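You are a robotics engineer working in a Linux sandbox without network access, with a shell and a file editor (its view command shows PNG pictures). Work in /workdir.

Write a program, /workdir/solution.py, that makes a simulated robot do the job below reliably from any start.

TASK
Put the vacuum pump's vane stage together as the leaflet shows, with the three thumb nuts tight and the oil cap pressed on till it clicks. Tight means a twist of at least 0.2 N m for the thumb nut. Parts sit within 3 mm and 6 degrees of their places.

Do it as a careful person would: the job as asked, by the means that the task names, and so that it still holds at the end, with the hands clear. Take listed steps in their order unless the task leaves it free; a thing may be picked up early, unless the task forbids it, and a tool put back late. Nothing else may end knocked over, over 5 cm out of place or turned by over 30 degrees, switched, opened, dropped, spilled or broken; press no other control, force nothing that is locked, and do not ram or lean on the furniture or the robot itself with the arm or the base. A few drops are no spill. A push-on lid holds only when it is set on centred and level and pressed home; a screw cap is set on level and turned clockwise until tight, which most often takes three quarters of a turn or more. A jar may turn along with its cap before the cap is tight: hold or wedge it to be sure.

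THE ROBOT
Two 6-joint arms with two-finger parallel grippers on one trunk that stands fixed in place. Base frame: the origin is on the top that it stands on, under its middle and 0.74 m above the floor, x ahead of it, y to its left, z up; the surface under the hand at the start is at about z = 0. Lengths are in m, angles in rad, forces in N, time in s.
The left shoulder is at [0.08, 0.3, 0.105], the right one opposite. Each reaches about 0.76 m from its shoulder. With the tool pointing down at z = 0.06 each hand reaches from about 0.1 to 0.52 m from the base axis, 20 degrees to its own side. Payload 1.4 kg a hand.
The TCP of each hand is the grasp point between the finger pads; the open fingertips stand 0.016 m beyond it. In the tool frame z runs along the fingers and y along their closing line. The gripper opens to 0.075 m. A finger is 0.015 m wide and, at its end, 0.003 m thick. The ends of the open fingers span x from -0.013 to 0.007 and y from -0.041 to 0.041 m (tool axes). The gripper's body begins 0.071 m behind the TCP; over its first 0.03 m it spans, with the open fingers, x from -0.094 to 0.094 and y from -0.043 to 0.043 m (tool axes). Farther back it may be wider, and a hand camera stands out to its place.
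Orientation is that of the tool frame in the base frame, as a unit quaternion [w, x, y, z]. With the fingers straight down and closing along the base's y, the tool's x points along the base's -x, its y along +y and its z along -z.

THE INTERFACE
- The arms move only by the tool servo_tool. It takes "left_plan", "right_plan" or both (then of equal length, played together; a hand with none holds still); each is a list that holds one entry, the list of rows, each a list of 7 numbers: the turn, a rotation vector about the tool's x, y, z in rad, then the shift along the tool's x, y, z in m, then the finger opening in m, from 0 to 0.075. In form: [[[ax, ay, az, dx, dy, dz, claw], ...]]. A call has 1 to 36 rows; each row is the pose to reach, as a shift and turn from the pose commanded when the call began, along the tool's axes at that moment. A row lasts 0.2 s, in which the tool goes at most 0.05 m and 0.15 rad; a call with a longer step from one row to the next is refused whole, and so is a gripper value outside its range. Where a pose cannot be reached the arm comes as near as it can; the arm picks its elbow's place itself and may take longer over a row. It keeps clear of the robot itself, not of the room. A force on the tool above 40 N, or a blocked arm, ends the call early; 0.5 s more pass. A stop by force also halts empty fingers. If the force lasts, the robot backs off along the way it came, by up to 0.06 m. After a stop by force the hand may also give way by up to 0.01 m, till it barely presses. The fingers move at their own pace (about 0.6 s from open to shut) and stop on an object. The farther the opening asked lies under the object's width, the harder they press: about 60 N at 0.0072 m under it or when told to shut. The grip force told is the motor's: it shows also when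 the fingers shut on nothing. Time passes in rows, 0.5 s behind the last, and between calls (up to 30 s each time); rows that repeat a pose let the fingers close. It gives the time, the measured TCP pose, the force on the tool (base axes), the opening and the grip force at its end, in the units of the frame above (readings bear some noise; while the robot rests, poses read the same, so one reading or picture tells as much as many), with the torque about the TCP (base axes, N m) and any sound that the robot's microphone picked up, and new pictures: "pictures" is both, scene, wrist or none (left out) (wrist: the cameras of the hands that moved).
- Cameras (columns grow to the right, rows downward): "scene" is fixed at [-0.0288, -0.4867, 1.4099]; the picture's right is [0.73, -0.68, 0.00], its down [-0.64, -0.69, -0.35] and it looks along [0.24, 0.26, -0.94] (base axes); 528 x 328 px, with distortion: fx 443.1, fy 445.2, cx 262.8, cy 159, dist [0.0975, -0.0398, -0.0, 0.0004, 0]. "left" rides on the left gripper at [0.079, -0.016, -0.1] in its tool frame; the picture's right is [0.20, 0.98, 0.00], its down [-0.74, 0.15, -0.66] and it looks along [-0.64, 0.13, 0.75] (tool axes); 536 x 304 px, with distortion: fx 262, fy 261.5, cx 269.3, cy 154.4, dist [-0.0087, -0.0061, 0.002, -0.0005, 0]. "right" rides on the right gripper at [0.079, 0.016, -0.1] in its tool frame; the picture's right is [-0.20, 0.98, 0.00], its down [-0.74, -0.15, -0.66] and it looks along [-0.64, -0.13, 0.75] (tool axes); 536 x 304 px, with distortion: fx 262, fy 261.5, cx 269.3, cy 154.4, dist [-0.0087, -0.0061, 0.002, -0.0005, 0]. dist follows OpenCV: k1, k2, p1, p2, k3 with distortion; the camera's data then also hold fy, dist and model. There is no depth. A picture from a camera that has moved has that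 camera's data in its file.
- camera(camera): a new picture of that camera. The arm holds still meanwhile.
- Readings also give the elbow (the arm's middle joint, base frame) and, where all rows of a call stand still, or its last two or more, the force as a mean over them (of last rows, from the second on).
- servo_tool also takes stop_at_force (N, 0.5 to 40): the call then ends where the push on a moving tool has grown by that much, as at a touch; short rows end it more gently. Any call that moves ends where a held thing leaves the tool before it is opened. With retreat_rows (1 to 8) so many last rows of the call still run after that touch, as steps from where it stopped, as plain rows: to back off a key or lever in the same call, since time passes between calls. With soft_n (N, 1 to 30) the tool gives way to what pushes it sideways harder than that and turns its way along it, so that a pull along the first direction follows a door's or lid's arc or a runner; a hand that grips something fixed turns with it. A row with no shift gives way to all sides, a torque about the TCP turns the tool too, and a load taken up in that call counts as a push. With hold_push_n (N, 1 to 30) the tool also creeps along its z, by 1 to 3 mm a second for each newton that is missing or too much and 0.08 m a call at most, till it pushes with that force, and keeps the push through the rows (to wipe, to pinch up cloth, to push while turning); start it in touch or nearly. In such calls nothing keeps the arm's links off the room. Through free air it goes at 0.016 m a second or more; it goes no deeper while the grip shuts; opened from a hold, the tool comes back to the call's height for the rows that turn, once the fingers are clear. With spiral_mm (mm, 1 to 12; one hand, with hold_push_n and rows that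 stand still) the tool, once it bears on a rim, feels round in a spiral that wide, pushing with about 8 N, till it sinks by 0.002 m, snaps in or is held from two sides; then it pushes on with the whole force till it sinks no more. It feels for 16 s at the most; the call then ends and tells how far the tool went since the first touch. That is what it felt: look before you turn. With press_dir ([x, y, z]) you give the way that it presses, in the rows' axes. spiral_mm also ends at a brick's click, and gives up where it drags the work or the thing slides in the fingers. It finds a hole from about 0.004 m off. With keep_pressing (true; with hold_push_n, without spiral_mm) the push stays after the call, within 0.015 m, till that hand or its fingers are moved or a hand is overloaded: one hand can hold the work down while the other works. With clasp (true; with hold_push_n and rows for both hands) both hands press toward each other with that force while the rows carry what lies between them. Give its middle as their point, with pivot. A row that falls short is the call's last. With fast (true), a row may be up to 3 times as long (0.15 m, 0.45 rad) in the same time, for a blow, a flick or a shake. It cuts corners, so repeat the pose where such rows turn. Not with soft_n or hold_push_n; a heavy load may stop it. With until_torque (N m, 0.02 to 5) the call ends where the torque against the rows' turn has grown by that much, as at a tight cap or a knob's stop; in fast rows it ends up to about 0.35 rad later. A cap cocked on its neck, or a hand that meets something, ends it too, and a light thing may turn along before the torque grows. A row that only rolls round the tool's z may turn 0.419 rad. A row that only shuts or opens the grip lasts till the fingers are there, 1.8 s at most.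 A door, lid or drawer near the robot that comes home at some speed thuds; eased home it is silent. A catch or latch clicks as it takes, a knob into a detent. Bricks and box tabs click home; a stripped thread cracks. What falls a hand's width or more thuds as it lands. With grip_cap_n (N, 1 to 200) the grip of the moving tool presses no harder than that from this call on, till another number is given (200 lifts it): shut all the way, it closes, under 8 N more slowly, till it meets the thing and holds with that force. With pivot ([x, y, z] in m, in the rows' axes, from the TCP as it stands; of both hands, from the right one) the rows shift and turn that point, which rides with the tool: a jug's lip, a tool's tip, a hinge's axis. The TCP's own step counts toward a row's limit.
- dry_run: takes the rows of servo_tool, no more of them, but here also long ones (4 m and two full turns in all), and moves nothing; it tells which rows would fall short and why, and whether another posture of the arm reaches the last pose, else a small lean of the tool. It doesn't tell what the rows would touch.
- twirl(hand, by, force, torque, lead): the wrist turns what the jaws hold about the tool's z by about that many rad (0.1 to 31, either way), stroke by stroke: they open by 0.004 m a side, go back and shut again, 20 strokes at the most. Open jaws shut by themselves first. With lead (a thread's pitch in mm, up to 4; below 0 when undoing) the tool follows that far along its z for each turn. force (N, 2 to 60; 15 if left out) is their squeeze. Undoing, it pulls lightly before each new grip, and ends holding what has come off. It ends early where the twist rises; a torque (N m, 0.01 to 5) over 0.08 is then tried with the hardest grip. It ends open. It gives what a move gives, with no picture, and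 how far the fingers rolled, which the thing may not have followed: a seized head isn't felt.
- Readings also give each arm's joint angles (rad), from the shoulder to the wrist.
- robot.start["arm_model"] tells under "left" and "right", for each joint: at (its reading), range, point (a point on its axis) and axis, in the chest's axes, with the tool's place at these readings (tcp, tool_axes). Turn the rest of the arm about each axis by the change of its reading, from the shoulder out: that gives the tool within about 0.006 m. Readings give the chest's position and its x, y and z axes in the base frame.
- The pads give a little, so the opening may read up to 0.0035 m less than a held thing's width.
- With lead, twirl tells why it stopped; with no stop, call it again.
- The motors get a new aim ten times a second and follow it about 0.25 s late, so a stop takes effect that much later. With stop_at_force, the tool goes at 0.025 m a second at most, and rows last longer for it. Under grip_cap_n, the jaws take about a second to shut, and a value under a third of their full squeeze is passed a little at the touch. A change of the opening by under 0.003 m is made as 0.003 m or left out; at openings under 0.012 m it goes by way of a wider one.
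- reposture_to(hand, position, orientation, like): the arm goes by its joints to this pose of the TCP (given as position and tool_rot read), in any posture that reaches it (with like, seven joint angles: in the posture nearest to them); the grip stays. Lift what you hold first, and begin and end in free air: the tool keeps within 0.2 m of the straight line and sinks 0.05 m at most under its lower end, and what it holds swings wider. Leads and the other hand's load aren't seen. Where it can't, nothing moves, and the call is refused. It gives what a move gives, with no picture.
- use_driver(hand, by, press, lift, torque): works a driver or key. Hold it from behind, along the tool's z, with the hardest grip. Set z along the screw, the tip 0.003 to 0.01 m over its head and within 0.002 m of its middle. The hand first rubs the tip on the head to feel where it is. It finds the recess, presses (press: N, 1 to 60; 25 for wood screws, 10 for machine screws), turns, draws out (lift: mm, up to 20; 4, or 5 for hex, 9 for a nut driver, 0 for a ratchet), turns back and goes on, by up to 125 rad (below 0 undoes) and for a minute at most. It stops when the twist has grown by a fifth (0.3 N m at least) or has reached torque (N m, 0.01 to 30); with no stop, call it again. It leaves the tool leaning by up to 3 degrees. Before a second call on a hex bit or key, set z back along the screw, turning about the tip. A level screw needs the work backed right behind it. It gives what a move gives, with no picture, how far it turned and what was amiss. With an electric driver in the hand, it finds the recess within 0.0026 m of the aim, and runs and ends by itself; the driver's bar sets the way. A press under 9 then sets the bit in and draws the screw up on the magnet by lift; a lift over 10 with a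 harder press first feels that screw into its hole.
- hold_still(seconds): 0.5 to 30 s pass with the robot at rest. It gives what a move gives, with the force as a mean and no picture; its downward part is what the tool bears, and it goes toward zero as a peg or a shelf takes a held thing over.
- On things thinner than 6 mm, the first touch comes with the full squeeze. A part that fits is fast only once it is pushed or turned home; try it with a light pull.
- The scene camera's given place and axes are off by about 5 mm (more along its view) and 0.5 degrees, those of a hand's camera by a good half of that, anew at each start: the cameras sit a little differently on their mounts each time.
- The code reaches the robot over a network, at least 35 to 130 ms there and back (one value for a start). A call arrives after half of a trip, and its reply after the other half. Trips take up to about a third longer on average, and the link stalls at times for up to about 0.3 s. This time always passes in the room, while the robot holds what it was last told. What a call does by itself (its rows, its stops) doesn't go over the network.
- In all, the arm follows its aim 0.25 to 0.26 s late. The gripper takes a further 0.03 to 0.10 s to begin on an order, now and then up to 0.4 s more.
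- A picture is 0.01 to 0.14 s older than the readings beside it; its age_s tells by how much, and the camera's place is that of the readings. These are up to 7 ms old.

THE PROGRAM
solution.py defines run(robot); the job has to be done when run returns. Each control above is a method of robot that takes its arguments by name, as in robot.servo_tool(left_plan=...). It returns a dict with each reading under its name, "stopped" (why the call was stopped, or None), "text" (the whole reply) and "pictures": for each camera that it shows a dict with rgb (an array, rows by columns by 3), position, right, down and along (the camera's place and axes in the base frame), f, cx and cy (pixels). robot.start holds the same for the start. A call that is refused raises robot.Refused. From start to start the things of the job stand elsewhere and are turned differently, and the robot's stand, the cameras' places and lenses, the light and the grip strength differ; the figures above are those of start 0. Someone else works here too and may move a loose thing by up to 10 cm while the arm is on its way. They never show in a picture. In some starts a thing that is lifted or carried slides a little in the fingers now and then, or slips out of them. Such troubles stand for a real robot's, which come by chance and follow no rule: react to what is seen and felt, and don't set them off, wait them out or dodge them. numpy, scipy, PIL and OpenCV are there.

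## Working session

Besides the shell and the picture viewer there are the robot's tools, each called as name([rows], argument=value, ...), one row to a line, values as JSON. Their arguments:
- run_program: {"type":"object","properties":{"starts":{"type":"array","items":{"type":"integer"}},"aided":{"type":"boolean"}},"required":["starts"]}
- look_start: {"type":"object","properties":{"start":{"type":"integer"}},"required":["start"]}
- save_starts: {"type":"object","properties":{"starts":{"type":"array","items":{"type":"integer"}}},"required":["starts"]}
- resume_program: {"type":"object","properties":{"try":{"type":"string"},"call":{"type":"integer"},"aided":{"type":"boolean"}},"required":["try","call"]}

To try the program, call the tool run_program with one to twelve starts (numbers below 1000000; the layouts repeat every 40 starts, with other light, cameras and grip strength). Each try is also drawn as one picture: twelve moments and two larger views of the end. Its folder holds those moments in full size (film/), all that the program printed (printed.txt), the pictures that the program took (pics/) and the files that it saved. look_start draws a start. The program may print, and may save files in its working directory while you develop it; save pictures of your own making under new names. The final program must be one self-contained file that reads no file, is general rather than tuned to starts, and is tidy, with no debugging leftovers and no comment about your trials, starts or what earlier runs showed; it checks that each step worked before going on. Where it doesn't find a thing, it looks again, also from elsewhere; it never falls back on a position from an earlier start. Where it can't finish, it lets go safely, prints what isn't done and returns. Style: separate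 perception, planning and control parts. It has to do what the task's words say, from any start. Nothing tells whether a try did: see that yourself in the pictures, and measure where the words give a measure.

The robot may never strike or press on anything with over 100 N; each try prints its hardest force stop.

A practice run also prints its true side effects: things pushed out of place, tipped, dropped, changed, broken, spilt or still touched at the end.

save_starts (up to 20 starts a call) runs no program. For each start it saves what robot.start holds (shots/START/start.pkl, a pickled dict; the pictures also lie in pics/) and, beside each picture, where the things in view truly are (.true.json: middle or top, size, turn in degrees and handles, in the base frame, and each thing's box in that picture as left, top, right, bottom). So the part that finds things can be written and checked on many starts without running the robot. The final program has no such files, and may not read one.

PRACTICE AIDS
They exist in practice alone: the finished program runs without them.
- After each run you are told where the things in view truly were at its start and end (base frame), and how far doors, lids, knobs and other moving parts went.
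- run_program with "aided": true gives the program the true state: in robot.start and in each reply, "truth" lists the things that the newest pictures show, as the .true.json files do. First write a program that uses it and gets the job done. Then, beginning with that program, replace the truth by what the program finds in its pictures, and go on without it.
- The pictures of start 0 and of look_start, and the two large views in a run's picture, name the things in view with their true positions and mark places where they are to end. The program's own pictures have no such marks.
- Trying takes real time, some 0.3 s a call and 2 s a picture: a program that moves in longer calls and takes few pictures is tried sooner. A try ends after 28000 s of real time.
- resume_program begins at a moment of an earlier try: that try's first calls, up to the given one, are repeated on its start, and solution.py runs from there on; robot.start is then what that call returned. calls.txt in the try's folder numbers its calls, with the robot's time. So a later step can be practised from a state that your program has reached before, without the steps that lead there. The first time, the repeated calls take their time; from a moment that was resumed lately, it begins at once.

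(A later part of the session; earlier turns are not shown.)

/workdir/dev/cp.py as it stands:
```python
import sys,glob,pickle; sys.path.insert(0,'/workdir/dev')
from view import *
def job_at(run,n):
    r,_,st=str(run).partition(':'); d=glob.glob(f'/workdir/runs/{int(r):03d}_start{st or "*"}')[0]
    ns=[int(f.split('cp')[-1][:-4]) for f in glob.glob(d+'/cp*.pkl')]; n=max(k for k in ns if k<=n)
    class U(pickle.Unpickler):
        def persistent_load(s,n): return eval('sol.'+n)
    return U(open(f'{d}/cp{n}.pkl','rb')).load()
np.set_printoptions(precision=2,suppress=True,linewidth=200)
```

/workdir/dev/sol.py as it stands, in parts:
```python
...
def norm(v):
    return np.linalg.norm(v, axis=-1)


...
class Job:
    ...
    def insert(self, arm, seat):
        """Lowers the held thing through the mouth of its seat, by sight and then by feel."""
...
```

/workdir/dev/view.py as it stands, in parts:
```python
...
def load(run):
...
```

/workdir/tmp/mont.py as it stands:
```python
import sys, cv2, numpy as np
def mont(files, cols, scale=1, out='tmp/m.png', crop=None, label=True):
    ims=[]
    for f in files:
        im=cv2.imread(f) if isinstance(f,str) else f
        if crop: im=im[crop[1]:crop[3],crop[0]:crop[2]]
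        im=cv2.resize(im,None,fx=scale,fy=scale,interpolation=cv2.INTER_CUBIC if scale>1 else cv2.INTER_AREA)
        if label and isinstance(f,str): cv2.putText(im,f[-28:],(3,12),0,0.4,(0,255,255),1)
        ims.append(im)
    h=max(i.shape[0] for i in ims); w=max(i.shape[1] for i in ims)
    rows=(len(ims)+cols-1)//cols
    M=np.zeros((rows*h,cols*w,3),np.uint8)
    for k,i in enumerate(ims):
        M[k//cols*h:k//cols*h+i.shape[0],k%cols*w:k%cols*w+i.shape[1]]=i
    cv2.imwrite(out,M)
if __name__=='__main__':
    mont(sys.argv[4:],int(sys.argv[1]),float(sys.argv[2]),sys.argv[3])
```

run_program(starts=[1,3,7,8,12,14,23,27,34,39], aided=true)

```text
start 1: the program ran to its end; ended at 2784 s after 1510 calls; force stops 0; side effects: none; picture: runs/026_start1/film.png
truly, at the start (base frame, m): dowel pin middle [0.38, 0.132, 0.021], turned -90.0 degrees; slotted rotor middle [0.568, -0.001, 0.014], turned -143.0 degrees; stator ring middle [0.266, 0.148, 0.014], turned -156.0 degrees; vane middle [0.23, -0.383, 0.018], turned 0.0 degrees; vane middle [0.23, -0.421, 0.018], turned 0.0 degrees; vane middle [0.23, -0.459, 0.018], turned 0.0 degrees; vane middle [0.23, -0.497, 0.018], turned 0.0 degrees; end cover middle [0.342, -0.426, 0.016], turned 174.0 degrees; thumb nut middle [0.092, -0.459, 0.011], turned 121.0 degrees; thumb nut middle [0.192, -0.133, 0.011], turned -104.0 degrees; thumb nut middle [0.36, -0.008, 0.011], turned 19.0 degrees; oil cap middle [0.297, -0.055, 0.008], turned 24.0 degrees; oil can middle [0.66, 0.3, 0.093], turned -75.0 degrees
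truly, at the end (base frame, m): stator ring middle [0.309, -0.2, 0.066], turned -90.0 degrees; end cover middle [0.296, -0.208, 0.097], turned 150.0 degrees; thumb nut middle [0.216, -0.106, 0.013], turned 66.0 degrees; thumb nut middle [0.347, -0.2, 0.099], turned 161.0 degrees; oil cap middle [0.297, -0.055, 0.008], turned 24.0 degrees; leaflet middle [0.58, -0.357, 0.133], turned -101.0 degrees
end cover: it slipped out of the fingers
thumb nut: it slipped out of the fingers
thumb nut: found no thumb nut
thumb nut: found no thumb nut
thumb nut: found no thumb nut
thumb nut: found no thumb nut
thumb nut: found no thumb nut
thumb nut: found no thumb nut
thumb nut: found no thumb nut
iled))
  File "solution.py", line 1595, in persist
    raise Trouble(f"gave up on the {seat.kind.name}")
<run_path>.Trouble: gave up on the thumb nut

Not done: 2 x thumb nut, 1 x oil cap.

start 3: the program ran to its end; ended at 3225 s after 2144 calls; force stops 0; side effects: none; picture: runs/026_start3/film.png
truly, at the start (base frame, m): dowel pin middle [0.38, 0.232, 0.021], turned -90.0 degrees; dowel pin middle [0.38, 0.188, 0.021], turned -90.0 degrees; slotted rotor middle [0.478, 0.175, 0.014], turned 81.0 degrees; stator ring middle [0.172, 0.109, 0.014], turned -57.0 degrees; end cover middle [0.408, -0.412, 0.016], turned 167.0 degrees; thumb nut middle [0.143, -0.024, 0.011], turned -1.0 degrees; thumb nut middle [0.403, 0.02, 0.011], turned -49.0 degrees; thumb nut middle [0.29, 0.046, 0.011], turned -160.0 degrees; oil cap middle [0.335, 0.159, 0.008], turned -97.0 degrees; leaflet middle [0.633, -0.278, 0.133], turned -92.0 degrees; oil can middle [0.66, 0.4, 0.093], turned -75.0 degrees
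truly, at the end (base frame, m): dowel pin middle [0.323, -0.059, 0.057], turned -47.0 degrees; stator ring middle [0.309, -0.1, 0.066], turned -90.0 degrees; end cover middle [0.296, -0.108, 0.096], turned 150.0 degrees; thumb nut middle [0.347, -0.1, 0.099], turned -156.0 degrees; thumb nut middle [0.277, -0.141, 0.099], turned -73.0 degrees; thumb nut middle [0.277, -0.059, 0.099], turned -77.0 degrees; oil cap middle [0.3, -0.099, 0.11], turned -130.0 degrees
The vane stage is together, the nuts are tight and the cap is on.

start 7: the program ran to its end; ended at 380 s after 167 calls; force stops 0; side effects: none; picture: runs/026_start7/film.png
truly, at the start (base frame, m): dowel pin middle [0.38, 0.182, 0.021], turned -90.0 degrees; dowel pin middle [0.38, 0.138, 0.021], turned -90.0 degrees; slotted rotor middle [0.189, 0.078, 0.014], turned -80.0 degrees; stator ring middle [0.598, -0.001, 0.014], turned 173.0 degrees; end cover middle [0.345, -0.562, 0.016], turned 143.0 degrees; thumb nut middle [0.179, -0.254, 0.011], turned -148.0 degrees; thumb nut middle [0.407, 0.001, 0.011], turned -141.0 degrees; oil cap middle [0.273, 0.016, 0.008], turned -86.0 degrees; leaflet middle [0.639, -0.397, 0.133], turned -96.0 degrees; oil can middle [0.66, 0.35, 0.093], turned -75.0 degrees
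truly, at the end (base frame, m): dowel pin middle [0.323, -0.109, 0.057], turned -108.0 degrees; slotted rotor middle [0.297, -0.15, 0.066], turned -90.0 degrees; stator ring middle [0.309, -0.15, 0.066], turned -90.0 degrees; end cover middle [0.345, -0.562, 0.016], turned 143.0 degrees; thumb nut middle [0.32, -0.338, 0.011], turned -162.0 degrees; thumb nut middle [0.179, -0.254, 0.011], turned -148.0 degrees; thumb nut middle [0.407, 0.001, 0.011], turned -141.0 degrees; oil cap middle [0.273, 0.016, 0.008], turned -86.0 degrees; leaflet middle [0.639, -0.397, 0.133], turned -96.0 degrees
stator ring: its place is out of reach
vane: it does not go home
vane: there is no way to grip it
vane: there is no way to grip it
vane: there is no way to grip it
vane: there is no way to grip it
vane: there is no way to grip it
vane: there is no way to grip it
vane: there is no way to grip it
t, failed))
  File "solution.py", line 1595, in persist
    raise Trouble(f"gave up on the {seat.kind.name}")
<run_path>.Trouble: gave up on the vane

Not done: 2 x vane, 1 x end cover, 3 x thumb nut, 1 x oil cap.

start 8: the program ran to its end; ended at 3031 s after 2155 calls; force stops 0; side effects: none; picture: runs/026_start8/film.png
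truly, at the start (base frame, m): dowel pin middle [0.38, 0.532, 0.021], turned -90.0 degrees; dowel pin middle [0.38, 0.488, 0.021], turned -90.0 degrees; slotted rotor middle [0.503, 0.503, 0.014], turned -44.0 degrees; stator ring middle [0.218, 0.383, 0.014], turned 77.0 degrees; vane middle [0.23, 0.017, 0.018], turned 0.0 degrees; vane middle [0.23, -0.021, 0.018], turned 0.0 degrees; vane middle [0.23, -0.059, 0.018], turned 0.0 degrees; vane middle [0.23, -0.097, 0.018], turned 0.0 degrees; end cover middle [0.119, 0.126, 0.016], turned 121.0 degrees; thumb nut middle [0.378, 0.037, 0.011], turned 50.0 degrees; thumb nut middle [0.305, -0.037, 0.011], turned -14.0 degrees; thumb nut middle [0.438, 0.199, 0.011], turned 92.0 degrees; oil cap middle [0.245, 0.593, 0.008], turned 108.0 degrees; parts bin middle [0.62, -0.38, 0.063], turned -92.0 degrees; leaflet middle [0.57, -0.06, 0.133], turned -96.0 degrees
truly, at the end (base frame, m): dowel pin middle [0.323, 0.159, 0.057], turned 167.0 degrees; stator ring middle [0.309, 0.2, 0.066], turned -90.0 degrees; end cover middle [0.31, 0.201, 0.095], turned -90.0 degrees; thumb nut middle [0.277, 0.241, 0.099], turned 60.0 degrees; thumb nut middle [0.347, 0.2, 0.099], turned -63.0 degrees; thumb nut middle [0.277, 0.159, 0.099], turned -43.0 degrees; oil cap middle [0.3, 0.201, 0.11], turned -177.0 degrees
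The vane stage is together, the nuts are tight and the cap is on.

start 12: the program ran to its end; ended at 2218 s after 1397 calls; force stops 0; side effects: none; picture: runs/026_start12/film.png
truly, at the start (base frame, m): dowel pin middle [0.38, 0.632, 0.021], turned -90.0 degrees; dowel pin middle [0.38, 0.588, 0.021], turned -90.0 degrees; slotted rotor middle [0.301, 0.463, 0.014], turned 69.0 degrees; stator ring middle [0.424, 0.246, 0.014], turned -77.0 degrees; end cover middle [0.339, -0.1, 0.016], turned -148.0 degrees; thumb nut middle [0.294, 0.162, 0.011], turned -83.0 degrees; thumb nut middle [0.165, 0.383, 0.011], turned -115.0 degrees; thumb nut middle [0.103, 0.04, 0.011], turned -172.0 degrees; oil cap middle [0.067, 0.506, 0.008], turned -96.0 degrees; parts bin middle [0.62, -0.28, 0.063], turned -92.0 degrees; leaflet middle [0.625, 0.073, 0.133], turned -90.0 degrees
truly, at the end (base frame, m): dowel pin middle [0.323, 0.259, 0.057], turned -164.0 degrees; stator ring middle [0.309, 0.3, 0.066], turned -90.0 degrees; end cover middle [0.31, 0.301, 0.095], turned -90.0 degrees; thumb nut middle [0.347, 0.3, 0.099], turned -163.0 degrees; thumb nut middle [0.277, 0.341, 0.099], turned -75.0 degrees; thumb nut middle [0.277, 0.259, 0.099], turned -27.0 degrees; oil cap middle [0.3, 0.301, 0.11], turned 141.0 degrees
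stator ring: it slipped out of the fingers
stator ring: it slipped out of the fingers
The vane stage is together, the nuts are tight and the cap is on.

start 14: the program ran to its end; ended at 3631 s after 2429 calls; force stops 0; side effects: none; picture: runs/026_start14/film.png
truly, at the start (base frame, m): dowel pin middle [0.38, 0.232, 0.021], turned -90.0 degrees; dowel pin middle [0.38, 0.188, 0.021], turned -90.0 degrees; slotted rotor middle [0.147, 0.158, 0.014], turned -163.0 degrees; stator ring middle [0.529, 0.067, 0.014], turned 117.0 degrees; vane middle [0.23, -0.283, 0.018], turned 0.0 degrees; vane middle [0.23, -0.321, 0.018], turned 0.0 degrees; end cover middle [0.415, -0.513, 0.016], turned -80.0 degrees; thumb nut middle [0.388, 0.044, 0.011], turned 45.0 degrees; thumb nut middle [0.408, -0.107, 0.011], turned 59.0 degrees; thumb nut middle [0.429, -0.18, 0.011], turned 179.0 degrees; oil cap middle [0.284, 0.021, 0.008], turned 123.0 degrees; leaflet middle [0.611, -0.371, 0.133], turned -90.0 degrees; oil can middle [0.66, 0.4, 0.093], turned -75.0 degrees
truly, at the end (base frame, m): dowel pin middle [0.323, -0.059, 0.057], turned -31.0 degrees; slotted rotor middle [0.297, -0.1, 0.066], turned -90.0 degrees; stator ring middle [0.309, -0.1, 0.066], turned -90.0 degrees; end cover middle [0.295, -0.091, 0.096], turned 30.0 degrees; thumb nut middle [0.347, -0.1, 0.099], turned -44.0 degrees; thumb nut middle [0.277, -0.141, 0.099], turned -95.0 degrees; thumb nut middle [0.277, -0.059, 0.099], turned 105.0 degrees; oil cap middle [0.3, -0.099, 0.11], turned 20.0 degrees; leaflet middle [0.611, -0.371, 0.133], turned -90.0 degrees
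The vane stage is together, the nuts are tight and the cap is on.

start 23: the program ran to its end; ended at 2899 s after 2075 calls; force stops 0; side effects: none; picture: runs/026_start23/film.png
truly, at the start (base frame, m): dowel pin middle [0.38, 0.182, 0.021], turned -90.0 degrees; slotted rotor middle [0.224, 0.177, 0.014], turned -79.0 degrees; stator ring middle [0.403, 0.024, 0.014], turned -9.0 degrees; vane middle [0.23, -0.333, 0.018], turned 0.0 degrees; vane middle [0.23, -0.371, 0.018], turned 0.0 degrees; vane middle [0.23, -0.409, 0.018], turned 0.0 degrees; vane middle [0.23, -0.447, 0.018], turned 0.0 degrees; end cover middle [0.406, -0.317, 0.016], turned -75.0 degrees; thumb nut middle [0.14, -0.149, 0.011], turned 159.0 degrees; thumb nut middle [0.131, -0.331, 0.011], turned 91.0 degrees; thumb nut middle [0.378, -0.146, 0.011], turned 47.0 degrees; oil cap middle [0.186, -0.01, 0.008], turned -86.0 degrees; oil can middle [0.66, 0.35, 0.093], turned -75.0 degrees; leaflet middle [0.605, -0.326, 0.133], turned -95.0 degrees
truly, at the end (base frame, m): dowel pin middle [0.323, -0.109, 0.057], turned 13.0 degrees; stator ring middle [0.309, -0.15, 0.066], turned -90.0 degrees; end cover middle [0.296, -0.141, 0.096], turned 30.0 degrees; thumb nut middle [0.347, -0.15, 0.099], turned -150.0 degrees; thumb nut middle [0.131, -0.331, 0.011], turned 91.0 degrees; thumb nut middle [0.277, -0.109, 0.099], turned 25.0 degrees; oil cap middle [0.186, -0.01, 0.008], turned -86.0 degrees; leaflet middle [0.605, -0.326, 0.133], turned -95.0 degrees
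thumb nut: there is no way to grip it
thumb nut: there is no way to grip it
thumb nut: there is no way to grip it
thumb nut: there is no way to grip it
thumb nut: there is no way to grip it
thumb nut: there is no way to grip it
thumb nut: there is no way to grip it
thumb nut: there is no way to grip it
iled))
  File "solution.py", line 1595, in persist
    raise Trouble(f"gave up on the {seat.kind.name}")
<run_path>.Trouble: gave up on the thumb nut

Not done: 1 x thumb nut, 1 x oil cap.

start 27: the program ran to its end; ended at 2799 s after 1718 calls; force stops 0; side effects: none; picture: runs/026_start27/film.png
truly, at the start (base frame, m): dowel pin middle [0.38, 0.282, 0.021], turned -90.0 degrees; dowel pin middle [0.38, 0.238, 0.021], turned -90.0 degrees; slotted rotor middle [0.225, 0.122, 0.014], turned 2.0 degrees; stator ring middle [0.256, 0.365, 0.014], turned -132.0 degrees; vane middle [0.23, -0.233, 0.018], turned 0.0 degrees; vane middle [0.23, -0.271, 0.018], turned 0.0 degrees; vane middle [0.23, -0.309, 0.018], turned 0.0 degrees; vane middle [0.23, -0.347, 0.018], turned 0.0 degrees; end cover middle [0.353, -0.426, 0.016], turned -129.0 degrees; thumb nut middle [0.133, 0.025, 0.011], turned -90.0 degrees; thumb nut middle [0.353, -0.187, 0.011], turned -138.0 degrees; thumb nut middle [0.547, -0.01, 0.011], turned -34.0 degrees; oil cap middle [0.152, 0.238, 0.008], turned -85.0 degrees; leaflet middle [0.593, -0.31, 0.133], turned -77.0 degrees; oil can middle [0.66, 0.45, 0.093], turned -75.0 degrees; parts bin middle [0.62, -0.63, 0.063], turned -92.0 degrees
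truly, at the end (base frame, m): slotted rotor middle [0.297, -0.05, 0.066], turned 90.0 degrees; stator ring middle [0.309, -0.05, 0.066], turned -90.0 degrees; end cover middle [0.296, -0.041, 0.096], turned 30.0 degrees; thumb nut middle [0.347, -0.05, 0.099], turned 72.0 degrees; thumb nut middle [0.277, -0.009, 0.099], turned 177.0 degrees; thumb nut middle [0.277, -0.091, 0.099], turned -39.0 degrees; oil cap middle [0.3, -0.049, 0.11], turned -130.0 degrees; leaflet middle [0.593, -0.31, 0.133], turned -77.0 degrees
The vane stage is together, the nuts are tight and the cap is on.

start 34: the program ran to its end; ended at 209 s after 69 calls; force stops 0; side effects: none; picture: runs/026_start34/film.png
truly, at the start (base frame, m): slotted rotor middle [0.103, -0.163, 0.014], turned -80.0 degrees; stator ring middle [0.341, -0.096, 0.014], turned 63.0 degrees; vane middle [0.23, -0.483, 0.018], turned 0.0 degrees; vane middle [0.23, -0.521, 0.018], turned 0.0 degrees; vane middle [0.23, -0.559, 0.018], turned 0.0 degrees; vane middle [0.23, -0.597, 0.018], turned 0.0 degrees; end cover middle [0.343, -0.498, 0.016], turned 132.0 degrees; thumb nut middle [0.064, -0.478, 0.011], turned -69.0 degrees; thumb nut middle [0.147, -0.28, 0.011], turned 28.0 degrees; oil cap middle [0.433, -0.252, 0.008], turned 34.0 degrees; leaflet middle [0.583, -0.426, 0.133], turned -84.0 degrees; oil can middle [0.66, 0.2, 0.093], turned -75.0 degrees
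truly, at the end (base frame, m): slotted rotor middle [0.103, -0.163, 0.014], turned -80.0 degrees; stator ring middle [0.341, -0.096, 0.014], turned 63.0 degrees; vane middle [0.23, -0.559, 0.018], turned 0.0 degrees; vane middle [0.23, -0.597, 0.018], turned 0.0 degrees; end cover middle [0.343, -0.498, 0.016], turned 132.0 degrees; thumb nut middle [0.198, -0.34, 0.011], turned 113.0 degrees; thumb nut middle [0.064, -0.478, 0.011], turned -69.0 degrees; thumb nut middle [0.147, -0.28, 0.011], turned 28.0 degrees; oil cap middle [0.433, -0.252, 0.008], turned 34.0 degrees; leaflet middle [0.583, -0.426, 0.133], turned -84.0 degrees
"solution.py", line 1684, in search
    raise Trouble("found no " + ", no ".join(kind.name for kind in kinds))
<run_path>.Trouble: found no vane rack

Not done: 2 x dowel pin, 1 x rotor, 1 x stator ring, 4 x vane, 1 x end cover, 3 x thumb nut, 1 x oil cap.

start 39: the program ran to its end; ended at 1595 s after 617 calls; force stops 0; side effects: none; picture: runs/026_start39/film.png
truly, at the start (base frame, m): slotted rotor middle [0.304, 0.167, 0.014], turned -47.0 degrees; stator ring middle [0.16, -0.024, 0.014], turned -8.0 degrees; vane middle [0.23, -0.383, 0.018], turned 0.0 degrees; vane middle [0.23, -0.421, 0.018], turned 0.0 degrees; vane middle [0.23, -0.459, 0.018], turned 0.0 degrees; vane middle [0.23, -0.497, 0.018], turned 0.0 degrees; end cover middle [0.33, -0.589, 0.016], turned -59.0 degrees; thumb nut middle [0.322, -0.43, 0.011], turned -145.0 degrees; thumb nut middle [0.374, -0.105, 0.011], turned 58.0 degrees; thumb nut middle [0.065, -0.51, 0.011], turned 152.0 degrees; oil cap middle [0.285, 0.034, 0.008], turned 119.0 degrees; oil can middle [0.66, 0.3, 0.093], turned -75.0 degrees; leaflet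 middle [0.574, -0.411, 0.133], turned -94.0 degrees
truly, at the end (base frame, m): stator ring middle [0.31, -0.2, 0.066], turned -90.0 degrees; end cover middle [0.31, -0.2, 0.096], turned -90.0 degrees; thumb nut middle [0.34, -0.518, 0.013], turned 133.0 degrees; thumb nut middle [0.374, -0.105, 0.011], turned 58.0 degrees; thumb nut middle [0.065, -0.51, 0.011], turned 152.0 degrees; oil cap middle [0.285, 0.034, 0.008], turned 119.0 degrees; leaflet middle [0.574, -0.411, 0.133], turned -94.0 degrees
thumb nut: it slipped out of the fingers
thumb nut: found no thumb nut
thumb nut: found no thumb nut
thumb nut: found no thumb nut
thumb nut: found no thumb nut
thumb nut: found no thumb nut
thumb nut: found no thumb nut
thumb nut: found no thumb nut
iled))
  File "solution.py", line 1595, in persist
    raise Trouble(f"gave up on the {seat.kind.name}")
<run_path>.Trouble: gave up on the thumb nut

Not done: 3 x thumb nut, 1 x oil cap.
```

```bash
cd /workdir && dev/rep 26
```

```text
== start1 calls 1510 done 11 spirals 2 tamps 0 | 0.44 
[161] gap 0.0 F [0.3, -0.2, -1.1] stopped in row 6 (right hand): the held thing left the tool; the commanded pose is now the measured one {'stopped in
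[161] TROUBLE it slipped out of the fingers
[1057] gap 0.0 F [-0.5, 0.2, -0.6] stopped in row 9 (right hand): the held thing left the tool; the commanded pose is now the measured one {'stopped i
[1057] TROUBLE it slipped out of the fingers
[1121] TROUBLE found no thumb nut
[1186] TROUBLE found no thumb nut
[1253] TROUBLE found no thumb nut
[1317] TROUBLE found no thumb nut
[1379] TROUBLE found no thumb nut
[1444] TROUBLE found no thumb nut
[1507] TROUBLE found no thumb nut
== start3 calls 2144 done 13 spirals 6 tamps 1 | 0.44 0.22 0.26 0.45 0.46 
== start7 calls 167 done 7 spirals 3 tamps 1 | 
[86] TROUBLE its place is out of reach
[163] TROUBLE it does not go home
[165] TROUBLE there is no way to grip it
[165] TROUBLE there is no way to grip it
[165] TROUBLE there is no way to grip it
[165] TROUBLE there is no way to grip it
[165] TROUBLE there is no way to grip it
[165] TROUBLE there is no way to grip it
[165] TROUBLE there is no way to grip it
== start8 calls 2155 done 13 spirals 2 tamps 0 | 0.45 0.28 0.45 0.54 
== start12 calls 1397 done 13 spirals 3 tamps 0 | 0.45 0.20 0.44 0.46 
[67] gap 0.0 F [1.2, -0.8, 0.8] stopped in row 8 (left hand): the held thing left the tool; the commanded pose is now the measured one {'heard': 'thud
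[67] TROUBLE it slipped out of the fingers
[78] gap 0.0 F [1.4, -0.9, -0.4] stopped in row 7 (left hand): the held thing left the tool; the commanded pose is now the measured one {'stopped in r
[78] TROUBLE it slipped out of the fingers
== start14 calls 2429 done 13 spirals 7 tamps 1 | 0.44 0.28 0.55 0.44 
== start23 calls 2075 done 12 spirals 3 tamps 1 | 0.45 0.26 0.44 
[1130] MOVED thumb nut
[2072] TROUBLE there is no way to grip it
[2073] TROUBLE there is no way to grip it
[2073] TROUBLE there is no way to grip it
[2073] TROUBLE there is no way to grip it
[2073] TROUBLE there is no way to grip it
[2073] TROUBLE there is no way to grip it
[2073] TROUBLE there is no way to grip it
[2073] TROUBLE there is no way to grip it
== start27 calls 1718 done 13 spirals 9 tamps 0 | 0.42 0.44 0.33 0.49 0.43 
[83] MOVED stator ring
== start34 calls 69 done 0 spirals 0 tamps 0 | 
== start39 calls 617 done 10 spirals 1 tamps 0 | 
[154] gap 0.0 F [-1.5, -0.9, -1.7] stopped in row 8 (right hand): the held thing left the tool; the commanded pose is now the measured one {'stopped i
[154] TROUBLE it slipped out of the fingers
[218] TROUBLE found no thumb nut
[279] TROUBLE found no thumb nut
[350] TROUBLE found no thumb nut
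[415] TROUBLE found no thumb nut
[483] TROUBLE found no thumb nut
[549] TROUBLE found no thumb nut
[614] TROUBLE found no thumb nut
```

```bash
cd /workdir && cat > tmp/slip.py <<'E'
import sys; sys.path.insert(0,'/workdir/dev')
from cp import *
for run in sys.argv[1:]:
    LOG,EV=load(run); n0=LOG[0][1]['n0']
    for n,(name,k,r) in enumerate(LOG):
        if isinstance(r,dict) and 'left the tool' in str(r.get('stopped')):
            h='left' if 'left_plan' in k else 'right'
            print(run,n+n0,r['stopped'][:18],'of',len(k[h+'_plan'][0]),r.get('heard'),'t',[LOG[m][2].get('time_s') for m in (n-2,n-1,n)],'pos',*[np.array(LOG[m][2][h+'_position'])*1e3 for m in (n-2,n-1,n)])
            for m in range(n-1,min(n+8,len(LOG))):
                T=[(t['name'][-5:],[round(c*1e3) for c in t['centre']],t['yaw'],t['tilt']) for t in LOG[m][2].get('truth',[]) if norm(np.array(t['centre'][:2])-r[h+'_position'][:2])<.15 and (t['tilt']>5 or norm(np.array(t['centre'][:2])-r[h+'_position'][:2])<.06)]
                if T and m<n+3: print('    ',m+n0,T)
E
python tmp/slip.py 26:1 26:12 26:39
```

```text
26:1 161 stopped in row 6 ( of 7 None t [379.1, 380.6, 382.2] pos [ 343.5 -423.4   31.5] [ 343.6 -423.2   31.6] [ 344.7 -423.1   65.2]
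     160 [('cover', [342, -425, 16], 174.0, 0)]
     161 [('cover', [343, -427, 16], 174.0, 0)]
     162 [('cover', [343, -427, 16], 174.0, 0)]
     163 [('cover', [343, -427, 16], 174.0, 0)]
26:1 1057 stopped in row 9 ( of 23 None t [1547.7, 1549.7, 1552.4] pos [ 182.7 -115.    26.7] [ 181.8 -115.8   56.1] [ 204.  -131.2  109.9]
     1056 [('b nut', [192, -134, 40], -104.0, 0)]
     1057 [('b nut', [216, -104, 13], 68.0, 87)]
     1058 [('b nut', [216, -106, 13], 66.0, 90)]
     1059 [('b nut', [216, -106, 13], 66.0, 90)]
26:12 67 stopped in row 8 ( of 12 thud t [176.6, 178.6, 181.1] pos [444.7 229.   30.2] [443.4 229.6  56.9] [398.4 253.2 194.7]
     66 [(' ring', [422, 246, 40], -76.0, 1)]
     67 [(' ring', [447, 245, 14], -74.0, 0)]
     68 [(' ring', [447, 245, 14], -74.0, 0)]
     69 [(' ring', [447, 245, 14], -74.0, 0)]
26:12 78 stopped in row 7 ( of 7 None t [201.0, 202.5, 204.3] pos [468.9 228.5  31.2] [469.2 228.3  31.2] [472.2 227.8  83.8]
     77 [(' ring', [447, 244, 14], -72.0, 0)]
     78 [(' ring', [446, 243, 14], -70.0, 0)]
     79 [(' ring', [446, 243, 14], -70.0, 0)]
     80 [(' ring', [446, 243, 14], -70.0, 0)]
26:39 154 stopped in row 8 ( of 11 None t [348.0, 350.0, 352.5] pos [ 320.  -436.3   27.6] [ 319.2 -435.4   56.8] [ 355.5 -237.3  140.8]
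     153 [(' ring', [310, -200, 66], -90.0, 0), ('vane', [315, -200, 66], 0.0, 0), ('cover', [310, -200, 96], -90.0, 0)]
     154 [('l pin', [324, -241, 57], 152.0, 1), (' ring', [310, -200, 66], -90.0, 0), ('vane', [315, -200, 66], 0.0, 0), ('cover', [310, -200, 96], -90.0, 0)]
     155 [('l pin', [324, -241, 57], 152.0, 1), (' ring', [310, -200, 66], -90.0, 0), ('vane', [315, -200, 66], 0.0, 0), ('cover', [310, -200, 96], -90.0, 0)]
     156 [('l pin', [324, -241, 57], 152.0, 1), (' ring', [310, -200, 66], -90.0, 0), ('vane', [315, -200, 66], 0.0, 0), ('cover', [310, -200, 96], -90.0, 0)]
```

```bash
cd /workdir && for s in 3 12 27; do grep -h -e "torque grew" -e "\] stroke" -e "DONE thumb" runs/026_start$s/trace.txt | sed -E 's/.*stopped in row ([0-9]+).*/r\1/; s/.*stroke ([0-9.]+) .* ([-0-9.]+) *\]$/\1@\2;/; s/.*DONE.*/\n/' | tr '\n' ' ' | sed 's/   */\n/g' | cut -c1-260; done; for s in 3 27; do grep -h -e "wring" -e "\] stroke" runs/026_start$s/trace.txt | awk '/stroke/{if($3>0.2) print L; L=""; next}{L=L" "$4*100"/"$5*100}' | sed -E 's/.*(( [^ ]+){26})$/\1/' ; done
```

```text
r25 0.08@6.8; r5 0.09@6.2; r5 0.10@5.6; r4 0.10@4.6; 0.00@3.9; r4 0.11@3.4; r21 0.09@2.8; r5 0.10@2.2; r4 0.09@1.4; r4 0.13@0.8; r4 0.10@0.1; r5 0.11@-0.2; r4 0.44@-0.8;
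r5 0.09@7.; r4 0.09@6.4; 0.00@5.4; 0.00@4.9; 0.00@4.2; 0.00@3.6; r5 0.09@3.1; 0.00@2.4; r4 0.12@2.1; r4 0.22@1.8; r4 0.15@0.9; r4 0.26@0.4; r4 0.45@0.2;
r7 0.09@7.3; 0.00@6.6; 0.00@6.; r29 0.00@5.4; r5 0.10@4.8; r5 0.09@4.2; r4 0.09@3.4; 0.00@2.7; r4 0.09@2.4; r7 0.08@1.6; r4 0.09@0.4; 0.00@0.3; r5 0.46@0.2;
r5 0.10@5.9; r4 0.10@6.; 0.00@5.3; 0.00@4.7; r4 0.09@3.5; r4 0.10@2.8; r4 0.09@2.4; r5 0.09@2.2; r4 0.09@1.6; 0.00@1.; 0.00@0.4; 0.00@-0.4; r5 0.45@-0.8;
0.00@6.8; 0.00@6.2; 0.00@5.6; 0.00@5.; 0.00@4.3; 0.00@3.8; 0.00@3.; 0.00@2.6; 0.00@2.1; 0.00@1.5; 0.00@0.9; r28 0.20@0.3; r5 0.44@0.;
0.00@7.; 0.00@6.4; 0.00@5.8; r5 0.09@5.1; r27 0.06@4.5; 0.00@3.8; 0.00@3.3; r5 0.09@2.6; r4 0.09@1.9; r8 0.10@1.2; r9 0.09@0.7; r8 0.09@0.1; r10 0.46@-0.1;
0.00@6.8; r4 0.09@6.2; 0.00@6.; 0.00@5.5; r4 0.10@4.5; 0.00@4.; r4 0.10@3.4; 0.00@2.8; 0.00@2.2; r4 0.10@1.7; r4 0.09@1.2; r4 0.09@0.4; r3 0.10@0.; r4 0.09@-0.6; r4 0.42@-1.1; r4 0.44@-1.1;
0.00@7.1; 0.00@6.5; 0.00@5.9; 0.00@5.4; r4 0.10@4.8; r5 0.11@4.1; r4 0.10@3.6; r6 0.09@3.; 0.00@2.5; r10 0.16@2.3; r5 0.12@2.1; r5 0.14@1.7; r4 0.33@0.8; 0.00@0.6; r4 0.49@0.4;
0.00@7.1; 0.00@6.5; 0.00@5.9; 0.00@5.3; 0.00@4.7; 0.00@4.1; 0.00@3.5; 0.00@2.8; 0.00@2.2; r5 0.09@1.6; r4 0.10@1.; 0.00@0.3; r5 0.43@0.2;
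 27/24 29/24 31/27 36/28 33/32 37/35 38/38 39/38 17/13 17/13 17/16 21/19 19/16 25/20 25/21 29/25 28/24 33/26 26/29 33/28 33/29 40/25 34/32 40/32 41/35 44/37
 8/2 9/-3 9/-4 7/0 7/-1 9/-6 8/-3 7/-2 6/-8 9/-6 7/-1 8/-1 7/-3 12/-7 11/-2 7/-6 8/3 8/-3 9/-1 9/-4 6/-6 11/4 5/2 9/1 6/-1 5/0
 20/4 21/9 22/4 23/9 20/8 24/9 21/10 21/8 19/10 22/11 19/14 17/14 21/14 22/9 18/16 26/14 23/14 21/10 26/13 24/19 25/15 26/17 29/16 28/13 24/14 22/16
 27/14 29/23 34/23 28/23 31/27 33/24 34/31 31/20 23/20 21/18 28/20 27/28 33/30 33/29 34/31 31/33 35/28 33/30 39/34 37/33 42/36 45/39
 9/-7 4/-1 8/-3 3/-2 6/-1 3/-3 5/0 8/4 14/7 14/6 15/5 19/7 16/9 18/14 19/10 19/14 19/13 26/21 21/20 23/20 33/27 39/39 46/43
 16/15 19/21 18/18 22/20 19/14 17/15 21/17 20/18 19/16 22/22 20/16 23/22 22/17 20/16 15/11 14/9 23/14 23/18 26/22 32/24 30/22 39/26 33/31 44/32 41/39 42/44
 30/28 38/40 44/40
 20/16 24/13 23/16 24/18 23/18 22/19 24/19 26/18 26/15 26/19 23/21 24/18 25/19 29/25 24/23 29/22 30/20 29/24 30/23 26/19 29/26 29/26 33/27 35/22 31/20 27/24
 49/42
 4/4 3/-2 5/-2 4/0 10/3 9/5 13/4 13/3 9/5 15/8 20/13 21/14 21/13 21/15 27/21 28/23 26/20 34/19 26/16 24/15 13/7 17/5 23/15 28/25 36/29 43/37
```

```bash
cd /workdir && COLS=170 dev/tr 26:7 78 90 | sed 's/  */ /g'; COLS=170 dev/tr 26:7 149 165 v | grep -v -e "see pump" -e "see stator" -e "see dowel" -e "see thumb" -e "see end" -e "see oil" -e "rack"| sed 's/  */ /g' | head -60; grep -h -B1 -A0 "tamped" runs/026_start*/trace.txt | grep tamped;  for s in 3 14 23; do grep -B12 "tamped" runs/026_start$s/trace.txt | grep -e "left [TFN]"; done; python dev/view.py 26:7 155 157 162 163 -s 3.5 -z 25 -c 2 -W 560 -H 400
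```

```text
[78] at 18 [ 0.2 -0.1 -0. ] [-0.2 0.4 17.5]
[79] at 0 [ 0.2 -0.1 -0. ] [-0.1 0.4 0.3]
[81] left True [-0. 0.2 0.1] [-0.2 -0.2 -0.1]
[81] DONE rotor
[81] CHECKPOINT
[81] grip stator ring right yaw 7 pitch 50 0.011
[82] at grip [-0. 0.06 0.39] [24.09 3.51 18.45]
[84] at grip [-0.48 0.49 -0.07] [-0.42 0.79 0.12]
[85] gap 10.6 11.0
[86] in hand [2.98 3.05 3.42 0.36 0.28 1.58]
[86] TROUBLE its place is out of reach
[89] presented [-2.9 0.6 -0. ] [ -1.8 -12.7 4.3]
[149] reposture_to right rows 0 t 341.6 gap 0.005 F [-0.4, -0.6, -0.8] M [0.02, 0.0, -0.04] 
[150] servo_tool right rows 5 t 343.1 gap 0.005 F [-0.3, 0.3, -1.0] M [0.03, -0.06, 0.01] 
[150] see rotor sup 0.91 len 218 chi 1.0 [ 0. -0.1 0.1 -0.1 -0.1 0.1]
[150] see vane sup 0.58 len 92 chi 0.1 [-0. 0.2 -0. 0.1 -0. 0.2]
[150] at 32 [-0.1 0. 0.1] [ 1.2 -0.3 31.4]
[151] servo_tool right rows 5 t 344.9 gap 0.005 F [0.4, -1.1, 0.0] M [0.01, 0.01, 0.01] 
[151] see rotor sup 0.91 len 220 chi 1.0 [ 0. -0.1 0. -0.1 -0.1 0.1]
[151] see vane sup 0.64 len 92 chi 0.1 [-0.1 0.1 0.1 0.1 -0.1 0.2]
[151] at 32 [-0.1 0.1 -0.5] [ 1. -0.5 31.5]
[152] servo_tool right rows 5 t 346.6 gap 0.005 F [-0.4, 0.5, -1.0] M [-0.03, 0.0, 0.01] 
[152] see rotor sup 0.91 len 230 chi 1.6 [-0. -0.1 -0. -0.1 -0.1 0.1]
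[152] see vane sup 0.74 len 92 chi 0.4 [ 0.1 0. -0.5 0.2 0.1 0.3]
[152] at 32 [ 0.2 0.2 -1.1] [ 0.6 0. 31.5]
[153] servo_tool right rows 5 t 348.4 gap 0.005 F [-1.0, -1.1, -0.3] M [0.0, -0.01, 0.02] 
[153] see rotor sup 0.91 len 222 chi 0.6 [ 0. -0.1 -0.1 -0.1 0.1 0.1]
[153] see vane sup 0.81 len 52 chi 0.0 [ 0. -0.1 -0.1 0.1 0. 0.1]
[153] at 21 [-0.2 0.2 -0.3] [-0.7 0.2 19.9]
[154] servo_tool right rows 5 t 350.2 gap 0.005 F [0.4, -0.7, -0.7] M [-0.04, 0.01, 0.05] 
[154] see rotor sup 0.91 len 204 chi 1.0 [ 0. -0.1 0.1 -0.1 -0.1 0. ]
[154] at 13 [-0.2 0.3 0. ] [-0.6 0.3 13.2]
[155] servo_tool right rows 3 t 351.5 gap 0.012 F [0.2, 0.6, -0.6] M [0.01, 0.01, 0.0] 
[156] servo_tool right rows 7 t 353.5 gap 0.012 F [0.5, -0.3, 0.1] M [0.01, -0.02, 0.02] 
[156] see rotor sup 0.92 len 294 chi 1.8 [ 0. -0.1 -0. -0.1 -0.1 0.1]
[156] see vane sup 0.80 len 66 chi 0.9 [-0.1 1. -0.2 0.5 0.2 1. ]
[156] left True [-0.2 0.7 -0.1] [0.3 0.2 3.7]
[157] servo_tool right rows 13 t 356.9 gap 0.0 F [0.0, -0.2, -1.2] M [0.03, 0.03, 0.03] 
[157] see rotor sup 0.92 len 468 chi 20.7 [-0.1 0.2 -0.1 0.5 0.3 0. ]
[157] at grip [ 0.14 -0.2 0.51] [-1.48 -1.31 25.3 ]
[158] reposture_to right rows 0 t 357.8 gap 0.0 F [-0.7, -0.2, -0.8] M [0.02, -0.02, 0.02] 
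[159] servo_tool right rows 7 t 359.8 gap 0.0 F [0.8, 0.6, 0.6] M [-0.02, 0.01, -0.01] 
[159] see rotor sup 0.91 len 472 chi 2.1 [-0.1 -0.1 0. -0. 0.1 0.2]
[159] at grip [-0.11 -0.04 -0.12] [ 0.18 -0.2 0.05]
[160] servo_tool right rows 5 t 361.5 gap 0.0 F [-0.2, 0.5, 2.2] M [0.01, 0.01, 0.0] 
[161] servo_tool right rows 9 t 363.9 gap 0.0 F [1.1, 0.4, 15.5] M [0.0, 0.0, 0.0] 
[162] servo_tool right rows 2 t 364.9 gap 0.0 F [-0.9, -0.3, 1.8] M [0.04, -0.01, -0.01] 
[162] see rotor sup 0.90 len 444 chi 1.3 [-0.1 -0.1 0.1 -0.1 0.1 0.2]
[162] tamped 2.5605943568901
[163] servo_tool right rows 7 t 367.0 gap 0.0 F [0.5, 0.3, 0.2] M [-0.02, 0.0, -0.02] 
[163] see rotor sup 0.91 len 448 chi 1.4 [-0.1 -0.1 0.1 -0. 0.1 0.2]
[163] see vane sup 0.83 len 66 chi 2.2 [ 0.7 -0.2 -0. -0.3 -0.7 -0.4]
[163] TROUBLE it does not go home
[164] servo_tool right rows 7 t 369.1 gap 0.0 F [0.7, -0.2, -0.5] M [0.0, -0.01, 0.0] 
[165] servo_tool right rows 7 t 371.1 gap 0.0 F [0.4, 0.3, -0.5] M [0.06, -0.04, -0.01] 
[165] TROUBLE there is no way to grip it
[165] TROUBLE there is no way to grip it
[165] TROUBLE there is no way to grip it
[165] TROUBLE there is no way to grip it
[165] TROUBLE there is no way to grip it
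[165] TROUBLE there is no way to grip it
[165] TROUBLE there is no way to grip it
[165] Traceback (most recent call last):
 File "solution.py", line 1976, in dev_run
 job.complete(seat); say('DONE',seat.kind.name); checkpoint(job); dump()
 ~~~~~~~~~~~~^^^^^^
 File "solution.py", line 1580, in complete
 thing = self.persist(seat, lambda: self.fill(seat, failed))
 File "solution.py", line 1595, in persist
 raise Trouble(f"gave up on the {seat.kind.name}")
<run_path>.Trouble: gave up on the vane

[173] tamped 1.2348103771281371
[156] tamped 1.336885909244162
[139] tamped 0.8296727786191171
[162] tamped 2.5605943568901Traceback (most recent call last):
  File "/workdir/dev/view.py", line 40, in <module>
    mont([show(LOG,EV,n,a.s,w,h,None if a.z is None else a.z*MM,not a.n,n0) for n in a.ns],a.c,1,'/workdir/tmp/a.png')
          ~~~~^^^^^^^^^^^^^^^^^^^^^^^^^^^^^^^^^^^^^^^^^^^^^^^^^^^^^^^^^^^^^
  File "/workdir/dev/view.py", line 24, in show
    p,hand=picof(LOG,n-n0); pic=Picture(p,48); c=np.array([268,152.])
           ~~~~~^^^^^^^^^^
  File "/workdir/dev/view.py", line 20, in picof
    off=getattr(LOG,'off',0); P=LOG[n][2]['pictures']; h=[k for k in P if k!='scene'][0]; return P[h],h
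                                                         ~~~~~~~~~~~~~~~~~~~~~~~~~~~~^^^
IndexError: list index out of range
```

```bash
cd /workdir; wc -l src/*.py; ls dev tmp | head -100
```

```text
   20 src/00_head.py
    2 src/01_trace.py
  131 src/10_geometry.py
  263 src/20_shapes.py
   77 src/25_kinds.py
  350 src/30_perception.py
  184 src/35_world.py
  273 src/50_planning.py
  218 src/60_control.py
  364 src/70_job.py
 1882 total
dev:
__pycache__
cp.py
e1.py
e2.py
e3.py
e4.py
e5.py
e6.py
e7.py
ed.py
edge.py
full.py
harness.py
kin.py
layouts.py
ld.py
mo.py
rep
res.py
sim.py
sm
sol.py
tr
truth.py
view.py

tmp:
a.png
a0.png
a1.png
a2.png
a3.png
a4.png
b.png
ba0.py
cal.py
cap.py
cover.py
d1.pkl
d2.pkl
det.py
det2.py
dry.pkl
dry.py
dry2.py
feas.py
fing.py
fing0.pkl
fing2.py
fr.py
gb.pkl
gb.py
gb2.pkl
gb2.py
gb3.py
kin0.py
lag2.py
lag3.py
lag4.py
lag5.py
lagd.pkl
lagd.py
lagv.py
leaf.py
load.py
mem.py
mont.py
o1.txt
o2.txt
pin.py
pin2.py
rt.py
slip.py
st.py
t.py
tab.py
```

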